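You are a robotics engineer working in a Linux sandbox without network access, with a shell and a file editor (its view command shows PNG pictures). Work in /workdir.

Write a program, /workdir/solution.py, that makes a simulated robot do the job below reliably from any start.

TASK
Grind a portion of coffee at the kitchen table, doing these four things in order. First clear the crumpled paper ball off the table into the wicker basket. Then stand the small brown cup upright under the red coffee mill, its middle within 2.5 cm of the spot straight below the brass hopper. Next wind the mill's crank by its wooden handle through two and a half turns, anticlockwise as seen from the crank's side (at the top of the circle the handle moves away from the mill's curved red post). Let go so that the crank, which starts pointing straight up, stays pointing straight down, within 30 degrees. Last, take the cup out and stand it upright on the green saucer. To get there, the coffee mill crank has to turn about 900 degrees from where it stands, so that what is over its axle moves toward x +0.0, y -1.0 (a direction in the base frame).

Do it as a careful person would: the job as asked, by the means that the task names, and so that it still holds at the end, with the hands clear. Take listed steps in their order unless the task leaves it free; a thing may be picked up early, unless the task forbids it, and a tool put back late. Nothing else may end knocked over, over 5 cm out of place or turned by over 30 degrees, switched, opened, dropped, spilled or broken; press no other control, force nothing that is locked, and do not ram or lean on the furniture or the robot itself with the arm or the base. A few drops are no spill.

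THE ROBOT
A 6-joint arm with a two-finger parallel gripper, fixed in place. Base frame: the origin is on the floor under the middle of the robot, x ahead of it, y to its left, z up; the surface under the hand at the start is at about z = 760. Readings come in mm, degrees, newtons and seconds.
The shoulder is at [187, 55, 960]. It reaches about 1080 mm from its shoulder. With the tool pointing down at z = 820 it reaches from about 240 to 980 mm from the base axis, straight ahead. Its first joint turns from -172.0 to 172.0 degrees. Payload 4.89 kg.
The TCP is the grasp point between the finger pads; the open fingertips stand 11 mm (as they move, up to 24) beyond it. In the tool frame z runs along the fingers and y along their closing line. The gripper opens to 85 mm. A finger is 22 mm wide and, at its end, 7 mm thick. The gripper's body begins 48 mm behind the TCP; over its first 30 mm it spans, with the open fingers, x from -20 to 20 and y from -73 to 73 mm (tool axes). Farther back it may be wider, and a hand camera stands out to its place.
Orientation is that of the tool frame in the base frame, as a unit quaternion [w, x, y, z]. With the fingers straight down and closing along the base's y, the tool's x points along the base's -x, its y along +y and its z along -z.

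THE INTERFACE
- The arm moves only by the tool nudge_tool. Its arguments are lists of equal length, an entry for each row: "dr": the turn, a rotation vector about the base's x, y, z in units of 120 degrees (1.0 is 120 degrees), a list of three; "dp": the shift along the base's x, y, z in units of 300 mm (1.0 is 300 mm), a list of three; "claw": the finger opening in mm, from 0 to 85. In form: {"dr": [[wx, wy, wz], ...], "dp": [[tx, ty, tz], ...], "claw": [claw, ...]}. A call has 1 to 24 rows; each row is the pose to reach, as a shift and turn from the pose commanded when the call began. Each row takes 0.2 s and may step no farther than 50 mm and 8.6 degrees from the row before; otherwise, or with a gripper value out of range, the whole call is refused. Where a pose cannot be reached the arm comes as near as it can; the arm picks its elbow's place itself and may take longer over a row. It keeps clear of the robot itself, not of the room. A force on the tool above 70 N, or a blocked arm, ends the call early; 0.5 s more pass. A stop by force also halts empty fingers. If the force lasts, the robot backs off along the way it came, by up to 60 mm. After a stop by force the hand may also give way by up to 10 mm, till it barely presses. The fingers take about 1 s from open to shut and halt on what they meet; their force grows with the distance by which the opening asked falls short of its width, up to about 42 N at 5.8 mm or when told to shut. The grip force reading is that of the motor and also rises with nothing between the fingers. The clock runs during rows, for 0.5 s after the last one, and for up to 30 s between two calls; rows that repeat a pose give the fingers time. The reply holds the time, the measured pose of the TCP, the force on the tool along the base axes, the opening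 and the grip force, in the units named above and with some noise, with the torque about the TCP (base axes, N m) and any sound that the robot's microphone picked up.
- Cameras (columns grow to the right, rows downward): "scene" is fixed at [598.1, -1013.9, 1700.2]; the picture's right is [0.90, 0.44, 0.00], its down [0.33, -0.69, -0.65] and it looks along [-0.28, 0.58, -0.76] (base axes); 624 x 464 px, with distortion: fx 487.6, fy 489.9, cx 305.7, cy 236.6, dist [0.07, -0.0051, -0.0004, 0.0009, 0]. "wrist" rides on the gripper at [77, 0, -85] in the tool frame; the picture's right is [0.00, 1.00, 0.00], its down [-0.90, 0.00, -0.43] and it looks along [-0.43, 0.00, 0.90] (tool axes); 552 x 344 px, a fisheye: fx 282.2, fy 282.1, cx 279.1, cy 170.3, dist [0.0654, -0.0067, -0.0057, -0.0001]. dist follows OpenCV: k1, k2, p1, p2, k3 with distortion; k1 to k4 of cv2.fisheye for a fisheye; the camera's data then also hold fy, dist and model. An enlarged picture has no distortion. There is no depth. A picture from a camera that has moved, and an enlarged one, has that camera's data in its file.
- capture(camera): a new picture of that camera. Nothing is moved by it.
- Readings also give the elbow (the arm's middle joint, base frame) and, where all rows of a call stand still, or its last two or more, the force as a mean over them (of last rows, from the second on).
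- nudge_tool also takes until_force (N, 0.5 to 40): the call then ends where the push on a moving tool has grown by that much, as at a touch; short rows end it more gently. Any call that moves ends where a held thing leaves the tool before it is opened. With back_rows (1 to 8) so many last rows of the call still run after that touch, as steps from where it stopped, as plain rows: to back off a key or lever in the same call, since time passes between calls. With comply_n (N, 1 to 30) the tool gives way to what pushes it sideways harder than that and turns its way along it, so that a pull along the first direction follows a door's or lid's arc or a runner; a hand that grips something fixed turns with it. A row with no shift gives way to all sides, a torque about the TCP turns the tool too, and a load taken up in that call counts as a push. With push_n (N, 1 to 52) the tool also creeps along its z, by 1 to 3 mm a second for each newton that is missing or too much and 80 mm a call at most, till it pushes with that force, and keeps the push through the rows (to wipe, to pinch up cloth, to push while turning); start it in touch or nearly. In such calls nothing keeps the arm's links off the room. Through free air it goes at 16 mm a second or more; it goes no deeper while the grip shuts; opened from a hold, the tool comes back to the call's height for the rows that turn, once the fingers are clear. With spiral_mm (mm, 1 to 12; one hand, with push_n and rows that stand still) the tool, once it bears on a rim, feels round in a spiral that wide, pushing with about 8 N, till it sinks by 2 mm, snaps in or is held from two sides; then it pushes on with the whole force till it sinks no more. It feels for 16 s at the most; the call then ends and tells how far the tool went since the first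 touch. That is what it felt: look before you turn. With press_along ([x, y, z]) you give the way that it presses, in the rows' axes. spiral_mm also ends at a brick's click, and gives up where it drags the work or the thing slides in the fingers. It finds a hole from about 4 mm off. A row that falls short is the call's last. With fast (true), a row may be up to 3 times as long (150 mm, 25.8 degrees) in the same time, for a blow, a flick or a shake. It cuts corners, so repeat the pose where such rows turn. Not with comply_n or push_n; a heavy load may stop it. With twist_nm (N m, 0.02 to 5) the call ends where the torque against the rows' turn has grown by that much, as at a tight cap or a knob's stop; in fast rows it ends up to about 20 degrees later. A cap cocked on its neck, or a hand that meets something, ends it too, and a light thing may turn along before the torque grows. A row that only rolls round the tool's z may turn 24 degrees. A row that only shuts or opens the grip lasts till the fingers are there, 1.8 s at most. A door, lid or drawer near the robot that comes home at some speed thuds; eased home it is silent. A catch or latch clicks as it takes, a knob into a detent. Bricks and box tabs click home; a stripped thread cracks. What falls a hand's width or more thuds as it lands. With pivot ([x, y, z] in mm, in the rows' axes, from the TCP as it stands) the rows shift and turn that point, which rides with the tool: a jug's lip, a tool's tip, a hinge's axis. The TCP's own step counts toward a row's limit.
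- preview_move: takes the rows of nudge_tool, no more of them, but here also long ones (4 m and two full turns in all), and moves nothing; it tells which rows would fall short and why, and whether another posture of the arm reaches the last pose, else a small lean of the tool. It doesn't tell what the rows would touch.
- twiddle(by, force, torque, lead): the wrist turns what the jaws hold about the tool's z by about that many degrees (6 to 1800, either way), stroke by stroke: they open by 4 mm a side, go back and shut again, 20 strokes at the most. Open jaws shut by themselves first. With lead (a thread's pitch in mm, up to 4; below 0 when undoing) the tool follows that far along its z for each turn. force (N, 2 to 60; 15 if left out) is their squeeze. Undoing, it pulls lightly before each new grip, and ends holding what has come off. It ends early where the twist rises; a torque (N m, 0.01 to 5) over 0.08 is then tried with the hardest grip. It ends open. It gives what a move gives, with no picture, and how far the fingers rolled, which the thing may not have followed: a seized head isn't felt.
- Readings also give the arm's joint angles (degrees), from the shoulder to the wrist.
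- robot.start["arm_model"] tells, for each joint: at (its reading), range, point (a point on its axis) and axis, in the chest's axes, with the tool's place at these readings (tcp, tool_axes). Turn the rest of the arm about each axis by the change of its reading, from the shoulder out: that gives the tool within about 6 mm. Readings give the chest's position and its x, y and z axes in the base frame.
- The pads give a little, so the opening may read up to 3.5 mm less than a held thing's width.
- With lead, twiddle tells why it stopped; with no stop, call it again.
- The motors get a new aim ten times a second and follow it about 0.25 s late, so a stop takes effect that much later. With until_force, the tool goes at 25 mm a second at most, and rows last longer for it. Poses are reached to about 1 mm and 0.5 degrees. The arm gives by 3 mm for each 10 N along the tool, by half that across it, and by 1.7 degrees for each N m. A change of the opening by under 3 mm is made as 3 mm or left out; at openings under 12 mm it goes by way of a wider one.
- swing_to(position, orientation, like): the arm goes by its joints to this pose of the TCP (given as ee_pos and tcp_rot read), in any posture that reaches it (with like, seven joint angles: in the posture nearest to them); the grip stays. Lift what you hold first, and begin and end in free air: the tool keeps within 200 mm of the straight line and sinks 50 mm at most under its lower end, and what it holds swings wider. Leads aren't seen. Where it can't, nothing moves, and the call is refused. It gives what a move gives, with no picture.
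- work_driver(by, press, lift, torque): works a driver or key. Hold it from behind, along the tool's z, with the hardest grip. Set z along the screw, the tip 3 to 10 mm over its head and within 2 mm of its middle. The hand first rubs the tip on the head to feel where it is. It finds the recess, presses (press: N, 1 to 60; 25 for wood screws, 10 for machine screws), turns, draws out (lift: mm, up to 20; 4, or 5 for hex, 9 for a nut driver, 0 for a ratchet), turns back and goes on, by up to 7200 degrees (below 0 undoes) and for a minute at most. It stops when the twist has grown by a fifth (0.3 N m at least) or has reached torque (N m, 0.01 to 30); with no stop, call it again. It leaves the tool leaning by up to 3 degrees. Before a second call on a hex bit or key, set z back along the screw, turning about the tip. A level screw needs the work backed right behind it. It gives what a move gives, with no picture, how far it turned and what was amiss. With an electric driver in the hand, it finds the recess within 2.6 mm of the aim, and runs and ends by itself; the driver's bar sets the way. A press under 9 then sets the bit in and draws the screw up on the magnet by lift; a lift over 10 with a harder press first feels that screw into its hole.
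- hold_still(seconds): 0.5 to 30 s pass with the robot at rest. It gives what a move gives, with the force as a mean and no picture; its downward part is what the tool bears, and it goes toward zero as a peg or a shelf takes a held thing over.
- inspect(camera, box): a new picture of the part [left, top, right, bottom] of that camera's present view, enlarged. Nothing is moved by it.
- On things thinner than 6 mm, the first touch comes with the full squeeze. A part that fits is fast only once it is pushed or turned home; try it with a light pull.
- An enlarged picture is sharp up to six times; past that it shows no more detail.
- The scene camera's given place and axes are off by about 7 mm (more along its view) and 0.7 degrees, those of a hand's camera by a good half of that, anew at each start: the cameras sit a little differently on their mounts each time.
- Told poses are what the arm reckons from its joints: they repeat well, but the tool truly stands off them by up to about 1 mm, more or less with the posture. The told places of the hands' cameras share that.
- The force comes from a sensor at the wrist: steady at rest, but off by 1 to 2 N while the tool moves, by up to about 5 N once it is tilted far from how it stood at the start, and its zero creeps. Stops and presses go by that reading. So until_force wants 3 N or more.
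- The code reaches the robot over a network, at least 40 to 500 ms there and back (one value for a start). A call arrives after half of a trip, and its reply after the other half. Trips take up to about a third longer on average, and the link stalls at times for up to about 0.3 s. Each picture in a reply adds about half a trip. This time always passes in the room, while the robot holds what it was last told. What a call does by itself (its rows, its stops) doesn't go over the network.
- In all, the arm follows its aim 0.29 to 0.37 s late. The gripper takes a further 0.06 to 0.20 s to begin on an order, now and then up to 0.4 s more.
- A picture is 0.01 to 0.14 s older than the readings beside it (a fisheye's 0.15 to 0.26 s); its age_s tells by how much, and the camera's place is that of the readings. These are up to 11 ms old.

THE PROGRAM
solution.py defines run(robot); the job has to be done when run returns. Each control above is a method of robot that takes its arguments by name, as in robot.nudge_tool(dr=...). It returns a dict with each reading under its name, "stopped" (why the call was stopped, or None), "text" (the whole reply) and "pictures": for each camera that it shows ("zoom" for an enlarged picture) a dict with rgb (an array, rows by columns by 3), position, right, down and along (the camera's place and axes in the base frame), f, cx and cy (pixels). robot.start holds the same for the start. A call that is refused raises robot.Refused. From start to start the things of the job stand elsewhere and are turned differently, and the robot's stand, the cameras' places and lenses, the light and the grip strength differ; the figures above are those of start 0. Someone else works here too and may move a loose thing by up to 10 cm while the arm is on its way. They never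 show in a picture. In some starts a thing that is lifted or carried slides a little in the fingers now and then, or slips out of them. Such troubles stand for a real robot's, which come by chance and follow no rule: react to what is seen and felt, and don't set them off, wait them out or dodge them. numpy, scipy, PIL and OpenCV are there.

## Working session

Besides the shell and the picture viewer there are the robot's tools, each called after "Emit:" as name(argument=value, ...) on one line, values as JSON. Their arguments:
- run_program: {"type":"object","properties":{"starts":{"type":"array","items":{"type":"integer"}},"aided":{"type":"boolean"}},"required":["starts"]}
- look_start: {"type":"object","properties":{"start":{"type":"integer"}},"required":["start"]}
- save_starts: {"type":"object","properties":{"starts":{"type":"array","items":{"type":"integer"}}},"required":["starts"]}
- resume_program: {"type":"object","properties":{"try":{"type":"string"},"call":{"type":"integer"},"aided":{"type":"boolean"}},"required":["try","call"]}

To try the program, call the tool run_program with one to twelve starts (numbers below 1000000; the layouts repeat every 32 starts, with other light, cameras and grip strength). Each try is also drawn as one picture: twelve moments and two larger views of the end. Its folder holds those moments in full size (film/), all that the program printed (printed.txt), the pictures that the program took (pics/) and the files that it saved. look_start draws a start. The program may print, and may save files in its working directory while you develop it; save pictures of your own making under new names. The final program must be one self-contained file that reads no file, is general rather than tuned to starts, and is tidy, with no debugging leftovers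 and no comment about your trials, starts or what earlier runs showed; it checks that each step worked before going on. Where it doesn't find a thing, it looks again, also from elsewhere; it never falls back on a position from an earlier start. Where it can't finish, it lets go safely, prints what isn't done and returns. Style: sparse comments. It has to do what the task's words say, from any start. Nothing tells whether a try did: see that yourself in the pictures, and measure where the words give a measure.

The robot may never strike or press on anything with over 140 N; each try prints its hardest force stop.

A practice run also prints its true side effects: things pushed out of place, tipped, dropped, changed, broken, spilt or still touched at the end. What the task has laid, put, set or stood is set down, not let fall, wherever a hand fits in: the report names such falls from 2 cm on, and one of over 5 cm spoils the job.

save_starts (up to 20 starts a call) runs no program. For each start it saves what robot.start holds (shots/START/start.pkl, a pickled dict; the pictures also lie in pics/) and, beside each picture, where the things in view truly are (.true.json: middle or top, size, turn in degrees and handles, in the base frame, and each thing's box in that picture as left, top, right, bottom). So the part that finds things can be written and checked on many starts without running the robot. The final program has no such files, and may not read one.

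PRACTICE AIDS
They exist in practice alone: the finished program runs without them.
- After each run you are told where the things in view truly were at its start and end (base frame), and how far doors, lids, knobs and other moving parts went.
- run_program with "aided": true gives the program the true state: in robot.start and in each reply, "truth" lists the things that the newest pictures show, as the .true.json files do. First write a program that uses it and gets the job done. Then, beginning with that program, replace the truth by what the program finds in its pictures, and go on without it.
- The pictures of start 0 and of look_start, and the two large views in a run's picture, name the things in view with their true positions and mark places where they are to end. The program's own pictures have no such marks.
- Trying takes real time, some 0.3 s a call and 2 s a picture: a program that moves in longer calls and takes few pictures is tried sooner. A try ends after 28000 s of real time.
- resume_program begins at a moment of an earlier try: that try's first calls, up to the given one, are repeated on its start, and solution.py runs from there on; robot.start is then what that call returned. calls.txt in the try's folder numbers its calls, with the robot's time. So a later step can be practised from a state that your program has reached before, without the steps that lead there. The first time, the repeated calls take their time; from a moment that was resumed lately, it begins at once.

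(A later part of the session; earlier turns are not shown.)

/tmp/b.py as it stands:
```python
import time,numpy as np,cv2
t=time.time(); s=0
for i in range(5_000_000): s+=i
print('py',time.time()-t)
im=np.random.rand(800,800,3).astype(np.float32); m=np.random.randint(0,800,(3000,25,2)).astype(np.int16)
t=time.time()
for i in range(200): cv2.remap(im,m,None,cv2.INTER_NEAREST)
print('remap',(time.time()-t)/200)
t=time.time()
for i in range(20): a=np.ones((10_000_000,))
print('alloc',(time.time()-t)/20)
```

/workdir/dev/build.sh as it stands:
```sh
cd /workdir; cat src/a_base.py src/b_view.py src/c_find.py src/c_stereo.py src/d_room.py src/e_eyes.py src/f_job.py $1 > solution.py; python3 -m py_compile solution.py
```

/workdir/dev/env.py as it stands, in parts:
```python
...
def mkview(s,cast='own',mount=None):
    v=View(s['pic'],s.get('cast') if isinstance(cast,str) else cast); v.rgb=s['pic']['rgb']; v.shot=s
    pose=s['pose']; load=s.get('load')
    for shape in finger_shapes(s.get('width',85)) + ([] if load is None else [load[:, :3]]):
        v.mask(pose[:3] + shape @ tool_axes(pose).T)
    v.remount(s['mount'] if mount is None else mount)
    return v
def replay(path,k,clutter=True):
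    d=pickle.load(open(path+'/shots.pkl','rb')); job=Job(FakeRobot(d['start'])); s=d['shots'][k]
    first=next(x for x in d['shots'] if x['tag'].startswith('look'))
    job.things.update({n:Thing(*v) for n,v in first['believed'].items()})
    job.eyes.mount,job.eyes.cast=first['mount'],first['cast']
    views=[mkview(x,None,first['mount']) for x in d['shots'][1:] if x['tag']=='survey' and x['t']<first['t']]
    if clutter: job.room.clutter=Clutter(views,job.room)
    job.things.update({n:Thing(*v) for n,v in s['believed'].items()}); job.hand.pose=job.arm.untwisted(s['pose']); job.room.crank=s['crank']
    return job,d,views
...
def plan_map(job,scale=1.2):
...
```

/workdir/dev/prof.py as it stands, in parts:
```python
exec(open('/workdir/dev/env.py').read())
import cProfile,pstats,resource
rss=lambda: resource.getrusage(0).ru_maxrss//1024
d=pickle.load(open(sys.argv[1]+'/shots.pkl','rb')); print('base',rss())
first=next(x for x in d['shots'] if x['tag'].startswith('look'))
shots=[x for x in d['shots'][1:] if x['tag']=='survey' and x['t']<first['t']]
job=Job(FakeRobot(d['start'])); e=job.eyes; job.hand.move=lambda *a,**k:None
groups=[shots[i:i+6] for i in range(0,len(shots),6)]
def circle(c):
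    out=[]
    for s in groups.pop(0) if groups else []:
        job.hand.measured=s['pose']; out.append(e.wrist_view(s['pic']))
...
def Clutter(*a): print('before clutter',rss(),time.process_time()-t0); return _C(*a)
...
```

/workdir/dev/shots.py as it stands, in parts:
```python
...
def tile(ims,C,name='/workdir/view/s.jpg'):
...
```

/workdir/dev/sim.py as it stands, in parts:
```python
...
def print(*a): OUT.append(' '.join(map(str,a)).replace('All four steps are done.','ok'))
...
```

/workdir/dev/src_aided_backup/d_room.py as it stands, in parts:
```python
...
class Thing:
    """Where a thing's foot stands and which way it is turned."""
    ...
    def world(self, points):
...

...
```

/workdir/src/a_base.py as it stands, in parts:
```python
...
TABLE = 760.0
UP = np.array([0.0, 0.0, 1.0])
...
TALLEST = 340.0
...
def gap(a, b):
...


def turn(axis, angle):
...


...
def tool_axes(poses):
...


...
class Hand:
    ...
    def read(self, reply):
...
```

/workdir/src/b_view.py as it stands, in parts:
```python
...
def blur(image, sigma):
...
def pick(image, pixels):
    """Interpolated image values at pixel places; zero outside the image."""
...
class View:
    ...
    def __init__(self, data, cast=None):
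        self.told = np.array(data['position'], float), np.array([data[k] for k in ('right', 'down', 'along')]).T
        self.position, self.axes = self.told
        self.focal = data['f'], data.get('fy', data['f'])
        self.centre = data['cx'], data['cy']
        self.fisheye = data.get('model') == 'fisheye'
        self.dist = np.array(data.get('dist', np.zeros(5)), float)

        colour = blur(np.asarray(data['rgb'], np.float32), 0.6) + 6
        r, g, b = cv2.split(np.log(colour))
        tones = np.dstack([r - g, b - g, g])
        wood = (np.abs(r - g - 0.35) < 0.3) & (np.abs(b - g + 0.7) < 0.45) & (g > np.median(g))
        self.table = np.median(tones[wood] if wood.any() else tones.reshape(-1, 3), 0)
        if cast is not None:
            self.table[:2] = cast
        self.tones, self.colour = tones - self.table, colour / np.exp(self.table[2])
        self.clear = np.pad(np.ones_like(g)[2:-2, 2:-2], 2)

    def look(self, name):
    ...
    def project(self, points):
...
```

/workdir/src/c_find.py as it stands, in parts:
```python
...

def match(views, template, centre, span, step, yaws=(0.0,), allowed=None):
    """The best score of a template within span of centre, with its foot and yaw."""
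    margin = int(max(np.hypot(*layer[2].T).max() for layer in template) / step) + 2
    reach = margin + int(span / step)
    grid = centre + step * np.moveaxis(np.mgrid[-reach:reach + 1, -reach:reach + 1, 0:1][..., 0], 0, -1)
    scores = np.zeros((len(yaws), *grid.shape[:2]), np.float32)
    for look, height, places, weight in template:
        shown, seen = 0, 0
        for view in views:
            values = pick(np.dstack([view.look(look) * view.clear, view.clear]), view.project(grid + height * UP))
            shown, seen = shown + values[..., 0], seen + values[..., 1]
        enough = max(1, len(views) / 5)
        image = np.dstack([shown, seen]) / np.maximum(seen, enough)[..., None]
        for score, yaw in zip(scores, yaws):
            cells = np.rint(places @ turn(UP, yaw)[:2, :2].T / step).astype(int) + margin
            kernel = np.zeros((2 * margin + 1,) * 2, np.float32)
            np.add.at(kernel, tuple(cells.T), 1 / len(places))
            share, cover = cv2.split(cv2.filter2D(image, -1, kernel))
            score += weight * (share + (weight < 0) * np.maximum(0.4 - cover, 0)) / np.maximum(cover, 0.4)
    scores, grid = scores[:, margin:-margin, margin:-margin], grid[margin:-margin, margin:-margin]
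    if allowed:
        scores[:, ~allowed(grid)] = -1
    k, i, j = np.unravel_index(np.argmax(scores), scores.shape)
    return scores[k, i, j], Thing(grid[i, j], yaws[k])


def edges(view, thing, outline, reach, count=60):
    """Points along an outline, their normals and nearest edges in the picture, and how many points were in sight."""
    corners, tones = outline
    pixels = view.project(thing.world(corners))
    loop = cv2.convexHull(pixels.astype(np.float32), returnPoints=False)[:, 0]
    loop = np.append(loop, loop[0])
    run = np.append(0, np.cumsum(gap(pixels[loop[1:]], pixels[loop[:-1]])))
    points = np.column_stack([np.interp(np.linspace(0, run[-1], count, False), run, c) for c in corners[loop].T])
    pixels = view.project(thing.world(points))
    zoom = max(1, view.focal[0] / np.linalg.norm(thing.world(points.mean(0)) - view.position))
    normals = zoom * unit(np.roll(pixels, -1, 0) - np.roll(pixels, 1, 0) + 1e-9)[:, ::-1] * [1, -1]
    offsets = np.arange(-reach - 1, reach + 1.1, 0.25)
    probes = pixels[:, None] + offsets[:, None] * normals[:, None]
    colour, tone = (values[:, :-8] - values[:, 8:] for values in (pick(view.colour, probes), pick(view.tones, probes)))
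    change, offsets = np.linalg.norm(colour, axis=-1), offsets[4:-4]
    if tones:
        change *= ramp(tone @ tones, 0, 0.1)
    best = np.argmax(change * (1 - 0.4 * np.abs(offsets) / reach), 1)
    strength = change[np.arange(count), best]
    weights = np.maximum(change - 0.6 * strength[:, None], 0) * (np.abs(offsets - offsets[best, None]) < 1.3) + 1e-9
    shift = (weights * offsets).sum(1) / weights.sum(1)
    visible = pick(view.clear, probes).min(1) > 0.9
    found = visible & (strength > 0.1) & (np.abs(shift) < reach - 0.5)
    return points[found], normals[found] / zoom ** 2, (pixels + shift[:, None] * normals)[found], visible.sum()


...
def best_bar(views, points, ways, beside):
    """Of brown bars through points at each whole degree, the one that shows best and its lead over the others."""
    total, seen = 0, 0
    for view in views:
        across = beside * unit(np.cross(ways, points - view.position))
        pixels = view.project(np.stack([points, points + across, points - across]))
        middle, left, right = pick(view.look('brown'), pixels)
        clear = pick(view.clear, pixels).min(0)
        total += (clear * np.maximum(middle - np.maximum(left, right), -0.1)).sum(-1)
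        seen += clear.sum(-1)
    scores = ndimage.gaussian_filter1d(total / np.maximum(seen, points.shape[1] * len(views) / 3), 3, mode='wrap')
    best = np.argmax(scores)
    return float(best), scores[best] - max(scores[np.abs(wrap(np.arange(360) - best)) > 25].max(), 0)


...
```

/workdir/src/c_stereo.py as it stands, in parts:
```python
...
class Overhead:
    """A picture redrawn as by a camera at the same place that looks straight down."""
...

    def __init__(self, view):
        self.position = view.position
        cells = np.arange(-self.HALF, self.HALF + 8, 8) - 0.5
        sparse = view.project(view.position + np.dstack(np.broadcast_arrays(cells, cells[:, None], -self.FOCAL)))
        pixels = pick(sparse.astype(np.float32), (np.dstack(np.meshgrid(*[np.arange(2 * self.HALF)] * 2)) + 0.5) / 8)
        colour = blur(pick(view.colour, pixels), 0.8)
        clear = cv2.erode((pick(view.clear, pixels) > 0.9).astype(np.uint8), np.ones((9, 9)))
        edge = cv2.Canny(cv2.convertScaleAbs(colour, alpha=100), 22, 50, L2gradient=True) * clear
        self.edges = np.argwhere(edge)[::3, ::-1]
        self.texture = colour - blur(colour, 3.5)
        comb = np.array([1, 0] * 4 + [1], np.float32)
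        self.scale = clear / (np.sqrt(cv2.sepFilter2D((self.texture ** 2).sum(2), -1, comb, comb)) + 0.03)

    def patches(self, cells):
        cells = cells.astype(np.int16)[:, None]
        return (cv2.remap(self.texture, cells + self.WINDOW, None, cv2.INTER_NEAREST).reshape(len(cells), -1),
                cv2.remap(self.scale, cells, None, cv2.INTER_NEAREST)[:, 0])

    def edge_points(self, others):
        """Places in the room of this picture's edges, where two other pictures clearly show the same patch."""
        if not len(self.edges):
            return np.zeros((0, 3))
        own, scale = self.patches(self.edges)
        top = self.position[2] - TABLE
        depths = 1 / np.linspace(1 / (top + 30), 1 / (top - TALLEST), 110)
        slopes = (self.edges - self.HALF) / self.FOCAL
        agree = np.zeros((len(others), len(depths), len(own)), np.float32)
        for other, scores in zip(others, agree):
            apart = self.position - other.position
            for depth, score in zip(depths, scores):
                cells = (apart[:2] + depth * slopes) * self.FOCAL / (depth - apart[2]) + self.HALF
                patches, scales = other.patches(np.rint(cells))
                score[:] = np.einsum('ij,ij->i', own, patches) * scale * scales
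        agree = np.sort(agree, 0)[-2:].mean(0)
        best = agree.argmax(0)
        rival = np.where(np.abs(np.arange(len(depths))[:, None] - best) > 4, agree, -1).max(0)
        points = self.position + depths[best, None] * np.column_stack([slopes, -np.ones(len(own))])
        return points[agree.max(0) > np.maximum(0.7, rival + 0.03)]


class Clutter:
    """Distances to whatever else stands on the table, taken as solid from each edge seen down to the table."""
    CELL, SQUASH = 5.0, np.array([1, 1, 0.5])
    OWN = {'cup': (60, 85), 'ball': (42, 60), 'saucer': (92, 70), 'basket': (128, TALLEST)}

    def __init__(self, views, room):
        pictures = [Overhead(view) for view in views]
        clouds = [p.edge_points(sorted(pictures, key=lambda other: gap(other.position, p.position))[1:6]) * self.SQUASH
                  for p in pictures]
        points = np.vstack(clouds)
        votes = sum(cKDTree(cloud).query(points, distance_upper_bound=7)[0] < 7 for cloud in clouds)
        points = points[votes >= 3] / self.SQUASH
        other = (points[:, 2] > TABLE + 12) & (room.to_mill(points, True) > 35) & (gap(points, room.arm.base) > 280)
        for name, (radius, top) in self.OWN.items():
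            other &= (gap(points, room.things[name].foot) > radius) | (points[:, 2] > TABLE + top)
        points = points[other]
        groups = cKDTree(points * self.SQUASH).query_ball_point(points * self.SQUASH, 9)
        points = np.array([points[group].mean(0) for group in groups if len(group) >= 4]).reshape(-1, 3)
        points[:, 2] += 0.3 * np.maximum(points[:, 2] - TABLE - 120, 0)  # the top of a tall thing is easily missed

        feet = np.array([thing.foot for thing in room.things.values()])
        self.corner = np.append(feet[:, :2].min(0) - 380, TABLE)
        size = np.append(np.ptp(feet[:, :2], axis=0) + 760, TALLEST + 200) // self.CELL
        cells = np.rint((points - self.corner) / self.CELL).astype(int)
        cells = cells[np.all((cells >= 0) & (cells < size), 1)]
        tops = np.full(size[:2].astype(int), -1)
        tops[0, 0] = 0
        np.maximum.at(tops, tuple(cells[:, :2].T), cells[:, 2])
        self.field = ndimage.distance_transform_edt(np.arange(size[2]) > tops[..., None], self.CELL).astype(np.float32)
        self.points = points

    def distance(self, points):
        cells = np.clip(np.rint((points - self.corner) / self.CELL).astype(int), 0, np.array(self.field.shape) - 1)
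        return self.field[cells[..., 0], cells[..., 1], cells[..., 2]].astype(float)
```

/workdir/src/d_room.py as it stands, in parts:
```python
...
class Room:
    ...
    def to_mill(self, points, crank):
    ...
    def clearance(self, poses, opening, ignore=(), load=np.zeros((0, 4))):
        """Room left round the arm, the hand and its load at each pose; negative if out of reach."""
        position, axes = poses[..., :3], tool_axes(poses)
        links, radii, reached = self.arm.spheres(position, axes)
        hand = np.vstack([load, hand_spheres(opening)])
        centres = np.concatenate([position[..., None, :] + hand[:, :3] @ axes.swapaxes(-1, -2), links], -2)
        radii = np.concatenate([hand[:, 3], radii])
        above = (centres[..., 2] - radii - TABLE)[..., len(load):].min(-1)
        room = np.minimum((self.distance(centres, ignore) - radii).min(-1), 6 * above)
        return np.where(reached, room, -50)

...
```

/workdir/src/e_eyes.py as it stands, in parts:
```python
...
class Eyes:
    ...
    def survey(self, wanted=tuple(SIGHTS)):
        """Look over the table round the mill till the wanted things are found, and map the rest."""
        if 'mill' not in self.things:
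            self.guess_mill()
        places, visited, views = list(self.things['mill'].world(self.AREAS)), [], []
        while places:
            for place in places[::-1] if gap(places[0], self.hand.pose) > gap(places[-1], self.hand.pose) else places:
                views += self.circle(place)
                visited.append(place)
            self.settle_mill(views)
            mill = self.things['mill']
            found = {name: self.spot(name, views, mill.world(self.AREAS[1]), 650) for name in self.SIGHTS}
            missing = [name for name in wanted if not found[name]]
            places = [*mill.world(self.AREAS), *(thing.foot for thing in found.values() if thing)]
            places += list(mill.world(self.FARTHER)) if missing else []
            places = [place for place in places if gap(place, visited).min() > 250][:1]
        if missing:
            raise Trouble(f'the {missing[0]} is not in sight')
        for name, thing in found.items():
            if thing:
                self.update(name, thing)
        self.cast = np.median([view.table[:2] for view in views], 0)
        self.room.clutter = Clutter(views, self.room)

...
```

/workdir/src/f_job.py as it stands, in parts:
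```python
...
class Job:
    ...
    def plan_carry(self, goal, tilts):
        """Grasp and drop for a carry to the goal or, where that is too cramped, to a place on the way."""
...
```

```bash
cd /workdir && python3 - <<'E'
p='src/c_stereo.py'; s=open(p).read()
a=s.index("    def __init__(self, view):"); b=s.index("    def edge_points")
s=s[:a]+'''    def __init__(self, view):
        self.position = view.position
        cells = np.arange(-self.HALF, self.HALF, 8) + 3.5
        sparse = view.project(view.position + np.dstack(np.broadcast_arrays(cells, cells[:, None], -self.FOCAL)))
        pixels = cv2.resize(sparse.astype(np.float32), None, fx=8, fy=8)
        colour = blur(view.colours(pixels), 0.8)
        clear = cv2.erode(view.sees(pixels).astype(np.uint8), np.ones((9, 9)))
        edge = cv2.Canny(cv2.convertScaleAbs(colour, alpha=100), 22, 50, L2gradient=True) * clear
        self.edges = np.argwhere(edge)[::3, ::-1]
        texture = np.clip(np.rint(150 * (colour - blur(colour, 3.5))), -127, 127)
        comb = np.array([1, 0] * 4 + [1], np.float32)
        self.texture = texture.astype(np.int8)
        self.scale = clear / (np.sqrt(cv2.sepFilter2D(np.einsum('ijk,ijk->ij', texture, texture), -1, comb, comb)) + 4.5)

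    def patches(self, cells):
        cells = cells.astype(np.int16)
        places = (np.tile(cells, len(self.WINDOW)) + self.WINDOW.ravel()).reshape(len(cells), -1, 2)
        return (cv2.remap(self.texture, places, None, cv2.INTER_NEAREST).reshape(len(cells), -1).astype(np.float32),
                cv2.remap(self.scale, cells[None], None, cv2.INTER_NEAREST)[0])

'''+s[b:]
s=s.replace("self.edges = np.argwhere(edge)[::3, ::-1]","self.edges = np.argwhere(edge)[::3, ::-1][:20000]")
a=s.index("class Clutter")
s=s[:a]+'''class Clutter:
    """Distances to whatever else stands on the table, taken as solid from each edge seen down to the table."""
    CELL, FAR, SQUASH = 5.0, 24, np.array([1, 1, 0.5])
    OWN = {'cup': (60, 85), 'ball': (42, 60), 'saucer': (92, 70), 'basket': (128, TALLEST)}

    def __init__(self, rounds, room):
        points = self.agreed_edges(rounds)
        other = (points[:, 2] > TABLE + 12) & (room.to_mill(points, True) > 35) & (gap(points, room.arm.base) > 280)
        for name, (radius, top) in self.OWN.items():
            other &= (gap(points, room.things[name].foot) > radius) | (points[:, 2] > TABLE + top)
        points = points[other]
        tree = cKDTree(points * self.SQUASH)
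        groups = (tree.query_ball_point(point, 9) for point in tree.data)
        points = np.array([points[group].mean(0) for group in groups if len(group) >= 4]).reshape(-1, 3)
        points[:, 2] += 0.3 * np.maximum(points[:, 2] - TABLE - 120, 0)  # the top of a tall thing is easily missed
        self.points = points

        feet = np.array([thing.foot for thing in room.things.values()])
        self.corner = np.append(feet[:, :2].min(0) - 380, TABLE)
        size = (np.append(np.ptp(feet[:, :2], axis=0) + 760, 1.3 * TALLEST + 120) // self.CELL).astype(int)
        cells = np.rint((points - self.corner) / self.CELL).astype(int)
        cells = cells[np.all((cells >= 0) & (cells < size), 1)]
        tops = np.full(size[:2], -1)
        np.maximum.at(tops, tuple(cells[:, :2].T), cells[:, 2])
        self.squares = np.full(size, self.FAR ** 2, np.uint16)
        for level in range(tops.max() + 1):
            across = cv2.distanceTransform((tops < level).astype(np.uint8), cv2.DIST_L2, cv2.DIST_MASK_PRECISE)
            above = self.squares[..., level:level + self.FAR]
            rise = np.arange(above.shape[2], dtype=np.uint16)
            np.minimum(above, np.rint(np.minimum(across, self.FAR) ** 2).astype(np.uint16)[..., None] + rise ** 2, above)

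    def agreed_edges(self, rounds):
        """The edge points that three pictures agree on."""
        clouds = []
        for views in rounds:
            pictures = [Overhead(view) for view in views]
            clouds += [p.edge_points([q for q in pictures if q is not p]) * self.SQUASH for p in pictures]
        points = np.vstack(clouds)
        votes = sum(cKDTree(cloud).query(points, distance_upper_bound=7)[0] < 7 for cloud in clouds)
        return points[votes >= 3] / self.SQUASH

    def distance(self, points):
        cells = np.clip(np.rint((points - self.corner) / self.CELL).astype(int), 0, np.array(self.squares.shape) - 1)
        return self.CELL * np.sqrt(self.squares[cells[..., 0], cells[..., 1], cells[..., 2]], dtype=float)
'''
s=s.replace("        if not len(self.edges):\n","        if not len(self.edges) or len(others) < 2:\n")
open(p,'w').write(s)

p='src/b_view.py'; s=open(p).read()
s=s.replace('''        colour = blur(np.asarray(data['rgb'], np.float32), 0.6) + 6
        r, g, b = cv2.split(np.log(colour))''','''        colour = blur(np.asarray(data['rgb'], np.float32), 0.6)
        r, g, b = cv2.split(np.log(colour + 6))''')
s=s.replace('''        self.tones, self.colour = tones - self.table, colour / np.exp(self.table[2])
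        self.clear = np.pad(np.ones_like(g)[2:-2, 2:-2], 2)
''','''        self.tones, self.rgb = tones - self.table, np.rint(colour).astype(np.uint8)
        self.clear = np.pad(np.ones(g.shape, np.uint8)[2:-2, 2:-2], 2)

    def colours(self, pixels):
        return pick(self.rgb, pixels) / np.exp(self.table[2])

    def sees(self, pixels):
        return pick(self.clear, pixels) > 0
''')
open(p,'w').write(s)

p='src/c_find.py'; s=open(p).read()
s=s.replace("colour, tone = (values[:, :-8] - values[:, 8:] for values in (pick(view.colour, probes), pick(view.tones, probes)))","colour, tone = (values[:, :-8] - values[:, 8:] for values in (view.colours(probes), pick(view.tones, probes)))")
s=s.replace("visible = pick(view.clear, probes).min(1) > 0.9","visible = view.sees(probes).all(1)")
s=s.replace("clear = pick(view.clear, pixels).min(0)","clear = view.sees(pixels).all(0)")
a=s.index("def match("); b=s.index("def edges(")
s=s[:a]+'''def match(views, template, centre, span, step, yaws=(0.0,), allowed=None):
    """The best score of a template within span of centre, with its foot and yaw."""
    def grid(reach):
        return centre + step * np.moveaxis(np.mgrid[-reach:reach + 1, -reach:reach + 1, 0:1][..., 0], 0, -1)

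    feet = grid(int(span / step))
    scores = np.zeros((len(yaws), *feet.shape[:2]), np.float32)
    for look, height, places, weight in template:
        margin = int(np.hypot(*places.T).max() / step) + 1
        level, shown, seen = grid(int(span / step) + margin) + height * UP, 0, 0
        for view in views:
            pixels = view.project(level)
            clear = view.sees(pixels).astype(np.float32)
            shown, seen = shown + clear * pick(view.look(look), pixels), seen + clear
        images = np.array([shown, seen]) / np.maximum(seen, max(1, len(views) / 5))
        for score, yaw in zip(scores, yaws):
            rows, columns = np.rint(places @ turn(UP, yaw)[:2, :2].T / step).astype(int).T + margin
            size = 2 * margin + 1
            kernel = (np.bincount(rows * size + columns, minlength=size * size) / len(places)).astype(np.float32)
            share, cover = (cv2.matchTemplate(image, kernel.reshape(size, size), cv2.TM_CCORR) for image in images)
            score += weight * (share + (weight < 0) * np.maximum(0.4 - cover, 0)) / np.maximum(cover, 0.4)
    if allowed:
        scores[:, ~allowed(feet)] = -1
    k, i, j = np.unravel_index(np.argmax(scores), scores.shape)
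    return scores[k, i, j], Thing(feet[i, j], yaws[k])


'''+s[b:]
open(p,'w').write(s)

p='src/e_eyes.py'; s=open(p).read()
s=s.replace("places, visited, views = list(self.things['mill'].world(self.AREAS)), [], []","places, visited, rounds = list(self.things['mill'].world(self.AREAS)), [], []")
s=s.replace('''                views += self.circle(place)
                visited.append(place)
''','''                rounds.append(self.circle(place))
                visited.append(place)
            views = sum(rounds, [])
''')
s=s.replace("Clutter(views, self.room)","Clutter(rounds, self.room)")
open(p,'w').write(s)

p='src/d_room.py'; s=open(p).read()
s=s.replace('''        position, axes = poses[..., :3], tool_axes(poses)
''','''        if poses.size > 6000:
            parts = np.array_split(poses.reshape(-1, 6), poses.size // 3000)
            return np.concatenate([self.clearance(p, opening, ignore, load) for p in parts]).reshape(poses.shape[:-1])
        position, axes = poses[..., :3], tool_axes(poses)
''')
open(p,'w').write(s)
p='dev/env.py'; s=open(p).read()
s=s.replace("; v.rgb=s['pic']['rgb']","").replace("Clutter(views,job.room)","Clutter([views[i:i+6] for i in range(0,len(views),6)],job.room)")
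open(p,'w').write(s)
E
cat >> dev/prof.py <<'E'
m=job.things['mill']; P=job.room.clutter.points; Q=d['clutter']; print(len(P),len(Q),np.percentile(cKDTree(P).query(Q)[0],[50,90,99]),np.percentile(cKDTree(Q).query(P)[0],[50,90,99]))
t0=time.process_time(); del job.things['ball']; job.plan_carry(m.foot,job.FLAT); print('plan',rss(),time.process_time()-t0)
tile([plan_map(job,0.8)],1)
E
export OMP_NUM_THREADS=1 OPENBLAS_NUM_THREADS=1 OPENCV_FOR_THREADS_NUM=1; python3 dev/prof.py runs/030_start27; python3 /tmp/b.py
```

```text
base 107
before clutter 189 8.639559325
peak 254 cpu 29.469212603
ncalls tottime cumtime filename:lineno(function)
1 0.000 29.485 {built-in
1 0.000 29.485 <string>:1(<module>)
1 0.002 29.484 e_eyes.py:112(survey)
1 0.000 20.836 prof.py:16(Clutter)
1 0.554 20.836 c_stereo.py:57(__init__)
1 0.006 19.810 c_stereo.py:83(agreed_edges)
18 2.069 17.912 c_stereo.py:30(edge_points)
9918 1.593 11.446 c_stereo.py:24(patches)
8 0.331 5.626 c_find.py:42(match)
21916 5.358 5.358 {remap}
5 0.002 4.153 e_eyes.py:49(spot)
1 0.000 4.027 e_eyes.py:100(settle_mill)
9918 0.047 3.695 einsumfunc.py:1057(einsum)
9918 3.648 3.648 {built-in
25084 3.567 3.567 {method
12654 1.597 2.828 b_view.py:74(project)
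4 0.033 2.365 c_find.py:95(fit)
536 0.009 1.848 b_view.py:63(look)
9918 0.491 1.829 _shape_base_impl.py:1211(tile)
391 0.079 1.709 c_find.py:106(misses)
18 0.288 1.624 c_stereo.py:10(__init__)
9918 1.182 1.182 {method
mill [-0.03  0.02  0.  ]
saucer [0.   0.01 0.  ]
basket [-0.01  0.04  0.  ]
cup [0.05 0.02 0.  ]
ball [-0.01  0.04  0.  ]
13593 13064 [ 1.35  4.49 17.12] [ 1.4   5.39 78.95]
plan 254 3.8082075700000004
py 0.5184965133666992
remap 0.001636371612548828
alloc 0.07917327880859375
```

```bash
cd /workdir && wc -l src/*.py && cat dev/build.sh && cat src/a_base.py src/b_view.py
```

```text
  231 src/a_base.py
   97 src/b_view.py
  153 src/c_find.py
   95 src/c_stereo.py
  128 src/d_room.py
  227 src/e_eyes.py
  348 src/f_job.py
 1279 total
cd /workdir; cat src/a_base.py src/b_view.py src/c_find.py src/c_stereo.py src/d_room.py src/e_eyes.py src/f_job.py $1 > solution.py; python3 -m py_compile solution.py
"""Grind a portion of coffee: paper ball to basket, cup under mill, wind the crank, cup to saucer.

Lengths are in mm and angles in degrees. A pose is (x, y, z, azimuth, tilt, side): the hand's camera
faces the azimuth, and the hand leans that way by tilt and across it by side. The mill's frame has
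its origin on the table below the hopper, x along the crank's axle and y toward the post.
"""
import copy
from contextlib import contextmanager, suppress

import cv2
import numpy as np
from scipy import ndimage
from scipy.spatial import cKDTree
from scipy.spatial.transform import Rotation

TABLE = 760.0
UP = np.array([0.0, 0.0, 1.0])
OPEN = 85.0
TALLEST = 340.0

CUP_RADIUS, CUP_HEIGHT = 31.5, 59.0
SAUCER_RADIUS, SAUCER_HEIGHT, SAUCER_FLOOR = 79.0, 22.0, 8.0
BASKET_RADIUS, BASKET_HEIGHT, BASKET_FLOOR = 111.0, 104.0, 9.0
HOPPER_RADIUS, HOPPER_HEIGHT = 52.0, 246.0
AXLE_HEIGHT, CRANK_RADIUS, HANDLE_RADIUS = 155.0, 71.0, 10.8
POST = np.array([(0, 34, 159), (0, 70, 157), (0, 105, 135), (0, 120, 90), (0, 113, 60), (0, 113, 10)], float)
WINDING = 900.0


class Trouble(Exception):
    """A step cannot go on as planned."""


class Blocked(Trouble):
    """The map of the table leaves no room for a step."""


# ---------------------------------------------------------------- geometry

def unit(v):
    return v / np.linalg.norm(v, axis=-1, keepdims=True)


def heading(angle):
    a = np.radians(angle)
    return np.stack([np.cos(a), np.sin(a), np.zeros_like(a)], -1)


def bearing(v):
    return np.degrees(np.arctan2(v[..., 1], v[..., 0]))


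def wrap(angle, period=360):
    return (angle + period / 2) % period - period / 2


def gap(a, b):
    a, b = np.asarray(a), np.asarray(b)
    return np.sqrt((a[..., 0] - b[..., 0]) ** 2 + (a[..., 1] - b[..., 1]) ** 2)


def turn(axis, angle):
    return Rotation.from_rotvec(np.multiply.outer(angle, axis), degrees=True).as_matrix()


def ring(radius, height, count=32):
    return radius * heading(np.arange(count) * 360 / count) + height * UP


def posed(position, azimuth, tilt=0.0, side=0.0):
    return np.stack(np.broadcast_arrays(*np.moveaxis(position, -1, 0), azimuth, tilt, side), -1)


def tool_axes(poses):
    angles = poses[..., 3:].reshape(-1, 3) + [0, 0, 180]
    return Rotation.from_euler('ZYX', angles, degrees=True).as_matrix().reshape(poses.shape[:-1] + (3, 3))


def shifted(poses, by):
    return posed(poses[..., :3] + by, *np.moveaxis(poses[..., 3:], -1, 0))


def backed(poses, distance):
    return shifted(poses, -distance * tool_axes(poses)[..., 2])


def raised(poses, distance):
    """Poses drawn up from a grasp, and a little back if the hand leans."""
    lean = np.radians(np.minimum(poses[..., 4:5], 25))
    return shifted(poses, distance * (np.cos(lean) * UP + np.sin(lean) * heading(poses[..., 3])))


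def stride(change):
    """How far the hand goes for a change of pose."""
    return np.linalg.norm(change * [1, 1, 1, 2.5, 2.5, 2.5], axis=-1)


def dense(stops, step, swing):
    """The poses from the first stop to the last, no more than step and swing apart."""
    rows = [stops[0]]
    for a, b in zip(stops, stops[1:]):
        count = int(max(np.linalg.norm((b - a)[:3]) / step, np.abs(b - a)[3:].sum() / swing)) + 1
        rows.extend(np.linspace(a, b, count + 1)[1:])
    return np.array(rows)


def crank_handle(angle, along):
    """A point on the handle's axis in the mill's frame, for a crank wound on from straight up."""
    a = np.radians(angle)
    return np.stack(np.broadcast_arrays(along, -CRANK_RADIUS * np.sin(a), AXLE_HEIGHT + CRANK_RADIUS * np.cos(a)), -1)


class Thing:
    """Where a thing's foot stands and which way it is turned."""

    def __init__(self, foot, yaw=0.0):
        self.foot, self.yaw = np.array(foot, float), float(yaw)

    def world(self, points):
        return self.foot + points @ turn(UP, self.yaw).T

    def local(self, points):
        return (points - self.foot) @ turn(UP, self.yaw)


# ---------------------------------------------------------------- arm and hand

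class Arm:
    """Closed-form kinematics in the elbow-up posture."""
    UPPER, FORE, SIDE, WRIST, HAND = 425.0, 392.0, 134.0, 100.0, 242.0
    # The upper arm stays off the robot's mast with this least lift for a pan, and this least pan for a lift.
    LEAST_LIFT = (20, 33, 60, 81, 103), (-35, -17, -13, -9, -2)
    LEAST_PAN = (-30, -15, -6, 11, 17, 22, 42, 50), (-109, -104, -112, -112, -106.5, -106.5, -115, -122)

    def __init__(self, start):
        model = start['arm_model']
        self.base = np.add(start['chest position'], model['point'][0])
        self.limits = np.delete(model['range'], 2, 0) + [5, -5]
        self.limits[2], self.limits[4] = (15, 150), (15, 165)

    def untwisted(self, poses):
        """The same poses with each azimuth counted from the middle of the wrist's roll."""
        home = bearing(poses[..., :3] - self.base) + 165
        return posed(poses[..., :3], home + wrap(poses[..., 3] - home), poses[..., 4], poses[..., 5])

    def spheres(self, position, axes):
        """Centres and radii that cover forearm and wrist, and whether each pose is within reach."""
        x, z = axes[..., 0], axes[..., 2]
        second = position - self.HAND * z
        pan = bearing(second - self.base) - np.degrees(np.arcsin(np.minimum(self.SIDE / gap(second, self.base), 1)))
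        ahead, left = heading(pan), heading(pan + 90)
        link = unit(np.cross(z, left))
        first = second - self.WRIST * link
        u, v = np.sum((first - self.base) * ahead, -1), (first - self.base)[..., 2]
        bend = (u * u + v * v - self.UPPER ** 2 - self.FORE ** 2) / (2 * self.UPPER * self.FORE)
        elbow = np.arccos(np.clip(bend, -1, 1))
        lift = np.arctan2(u, v) - np.arctan2(self.FORE * np.sin(elbow), self.UPPER + self.FORE * np.cos(elbow))
        pitch = lift + elbow + np.arctan2(link[..., 2], np.sum(link * ahead, -1))
        yaw = np.arccos(np.clip(np.sum(z * left, -1), -1, 1))
        roll = np.arctan2(np.sum(np.cross(x, link) * z, -1), -np.sum(link * x, -1))
        joints = np.stack([pan, *np.degrees([lift, elbow, pitch, yaw, roll])], -1)
        reached = np.all((joints >= self.limits[:, 0]) & (joints <= self.limits[:, 1]), -1)
        reached &= (joints[..., 1] > np.interp(pan, *self.LEAST_LIFT)) & (pan > np.interp(joints[..., 1], *self.LEAST_PAN))

        knee = self.base + self.UPPER * (np.sin(lift)[..., None] * ahead + np.cos(lift)[..., None] * UP)
        end = first - self.SIDE * left
        spans = [(knee, end, (0.4, 0.6, 0.75, 0.88, 1.0), 70), (end, first, (-0.15, 0.4, 0.7), 52),
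                 (first, second, (-0.15, 0.2, 0.6, 1.0), 52)]
        centres = np.stack([a + t * (b - a) for a, b, parts, _ in spans for t in parts], -2)
        return centres, np.array([r for _, _, parts, r in spans for _ in parts]), reached


def hand_spheres(opening):
    """Rows of x, y, z and radius in the tool frame that cover the hand and its camera."""
    half, tip = opening / 2, np.interp(opening, [0, 30, 60, OPEN], [24, 23, 19, 11])
    side = [(x, half + y, tip - z, 0) for x in (-11, 11) for y in (0, 8) for z in (0, 19)]
    side += [(0, half + 4, tip - 36, 12), (0, half + 18, tip - 50, 15), (0, 45 + half / 4, -62, 15),
             (0, 54, -84, 15), (0, 20, -68, 20), (0, 24, -88, 20), (30, 18, -103, 3), (-30, 18, -103, 3)]
    side += [(x, y, z, 0) for x, z in ((-54, -81), (-54, -100), (-54, -120), (-32, -81)) for y in (6, 17)]
    side += [(x, 13, z, 0) for x, z in ((88, -83), (98, -107), (76, -117), (65, -93))]
    side = np.array(side, float)
    middle = [(55, 0, -115, 9)] + [(0, 0, z, 41) for z in range(-135, -280, -24)]
    return np.vstack([side, side * [1, -1, 1, 1], middle])


class Hand:
    """The robot's controls in terms of absolute poses."""

    def __init__(self, robot, arm):
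        self.robot, self.claw = robot, OPEN
        self.read(robot.start)
        self.pose = arm.untwisted(self.measured)

    def read(self, reply):
        w, x, y, z = reply['tcp_rot']
        azimuth, tilt, side = Rotation.from_quat([x, y, z, w]).as_euler('ZYX', degrees=True)
        self.measured = np.array([*reply['ee_pos'], azimuth, tilt, wrap(side - 180)])
        self.width = reply['width']

    def follow(self, stops, step=35.0, swing=8.0, **options):
        """Move through the stops; returns why the move ended early, or None."""
        path = dense([self.pose, *stops], step, swing)
        for i in range(1, len(path), 24):
            rows = path[i:i + 24]
            spin = Rotation.from_matrix(tool_axes(rows) @ tool_axes(self.pose).T).as_rotvec(degrees=True)
            try:
                reply = self.robot.nudge_tool(dp=((rows - self.pose)[:, :3] / 300).tolist(), dr=(spin / 120).tolist(),
                                              claw=[self.claw] * len(rows), **options)
            except self.robot.Refused as refusal:
                return str(refusal)
            self.read(reply)
            self.pose = rows[-1]
            miss = self.measured - self.pose
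            miss[3] = wrap(miss[3])
            if reply['stopped'] or np.linalg.norm(miss[:3]) > 12 or np.abs(miss[3:]).max() > 5:
                self.pose = self.pose + miss
                return reply['stopped'] or 'the arm fell short'
        return None

    def move(self, stops, **options):
        stopped = self.follow(stops, **options)
        if stopped:
            raise Trouble(stopped)

    def grip(self, opening):
        self.claw = float(np.clip(opening, 0, OPEN))
        self.follow([self.pose])
        return self.width

    def holds(self):
        return self.width > self.claw + 3


# ---------------------------------------------------------------- pictures

def ramp(value, low, high):
    return np.clip((value - low) / (high - low), 0, 1)


def blur(image, sigma):
    return cv2.GaussianBlur(image, (0, 0), sigma)


def pick(image, pixels):
    """Interpolated image values at pixel places; zero outside the image."""
    places = pixels.reshape(-1, pixels.shape[-2], 2).astype(np.float32)
    return cv2.remap(image, places, None, cv2.INTER_LINEAR).reshape(pixels.shape[:-1] + image.shape[2:])


def greyness(red, blue):
    return ramp(blue, 0.1, 0.4) * ramp(blue, 1.05, 0.8) * ramp(red, 0.3, 0.1) * ramp(red, -0.6, -0.4)


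# How much a pixel has each look, from its redness, blueness and lightness against the table's.
LOOKS = {
    'red': lambda r, b, l: ramp(r, 0.3, 0.6),
    'brass': lambda r, b, l: ramp(-b, 0.2, 0.6) * ramp(r, -0.2, -0.1) * ramp(r, 0.5, 0.3),
    'green': lambda r, b, l: ramp(-r, 0.06, 0.18) * ramp(-l, 0.2, 0.5) * ramp(-b, -0.3, 0.1),
    'grey': lambda r, b, l: greyness(r, b),
    'white': lambda r, b, l: greyness(r, b) * ramp(b, 0.1, 0.45) * ramp(l, -0.7, -0.2),
    'dark': lambda r, b, l: ramp(-l, 0.2, 1.0),
    'brown': lambda r, b, l: blur(ramp(r, 0.03, 0.3) * ramp(-l, 0.1, 0.6), 0.7),
    'woven': lambda r, b, l: ramp(blur(np.abs(l - blur(l, 3)), 2), 0.03, 0.1) * ramp(r, -0.12, 0) * ramp(r, 0.5, 0.3),
}


class View:
    """One picture with its camera; clear marks the pixels that nothing known hides."""

    def __init__(self, data, cast=None):
        self.told = np.array(data['position'], float), np.array([data[k] for k in ('right', 'down', 'along')]).T
        self.position, self.axes = self.told
        self.focal = data['f'], data.get('fy', data['f'])
        self.centre = data['cx'], data['cy']
        self.fisheye = data.get('model') == 'fisheye'
        self.dist = np.array(data.get('dist', np.zeros(5)), float)

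        colour = blur(np.asarray(data['rgb'], np.float32), 0.6)
        r, g, b = cv2.split(np.log(colour + 6))
        tones = np.dstack([r - g, b - g, g])
        wood = (np.abs(r - g - 0.35) < 0.3) & (np.abs(b - g + 0.7) < 0.45) & (g > np.median(g))
        self.table = np.median(tones[wood] if wood.any() else tones.reshape(-1, 3), 0)
        if cast is not None:
            self.table[:2] = cast
        self.tones, self.rgb = tones - self.table, np.rint(colour).astype(np.uint8)
        self.clear = np.pad(np.ones(g.shape, np.uint8)[2:-2, 2:-2], 2)

    def colours(self, pixels):
        return pick(self.rgb, pixels) / np.exp(self.table[2])

    def sees(self, pixels):
        return pick(self.clear, pixels) > 0

    def look(self, name):
        return LOOKS[name](*cv2.split(self.tones))

    def mask(self, points):
        cv2.fillConvexPoly(self.clear, cv2.convexHull(self.project(points).astype(np.int32)), 0)

    def remount(self, error):
        """Correct the told camera pose by a shift and a small turn in the camera's own axes."""
        position, axes = self.told
        self.position, self.axes = position + axes @ error[:3], axes @ turn(error[3:], 1.0)

    def project(self, points):
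        x, y, z = np.moveaxis((points - self.position) @ self.axes, -1, 0)
        if self.fisheye:
            r = np.sqrt(x * x + y * y) + 1e-9
            t = np.arctan2(r, z)
            scale = t * np.polyval([*self.dist[3::-1], 1], np.minimum(t, 1.4) ** 2) / r
            u, v = x * scale, y * scale
        else:
            k1, k2, p1, p2, k3 = self.dist
            x, y = x / np.maximum(z, 1), y / np.maximum(z, 1)
            r2 = np.minimum(x * x + y * y, 2)
            scale = np.polyval([k3, k2, k1, 1], r2)
            u = x * scale + 2 * p1 * x * y + p2 * (r2 + 2 * x * x)
            v = y * scale + 2 * p2 * x * y + p1 * (r2 + 2 * y * y)
        return np.stack([u * self.focal[0] + self.centre[0], v * self.focal[1] + self.centre[1]], -1)


def finger_shapes(opening):
    """Corners in the tool frame of the parts of the hand that its camera sees."""
    half, tip = opening / 2, np.interp(opening, [30, 60, OPEN], [26, 22, 14])
    finger = [(half + y, z) for y in (-2, 11) for z in (tip, tip - 45)]
    link = [(half, tip - 38), (half + 27, tip - 38), (80, -62), (18, -62), (half - 14, tip - 44)]
    return [np.array([(x, side * y, z) for x in (-13, 13) for y, z in part])
            for side in (-1, 1) for part in (finger, link)]
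```

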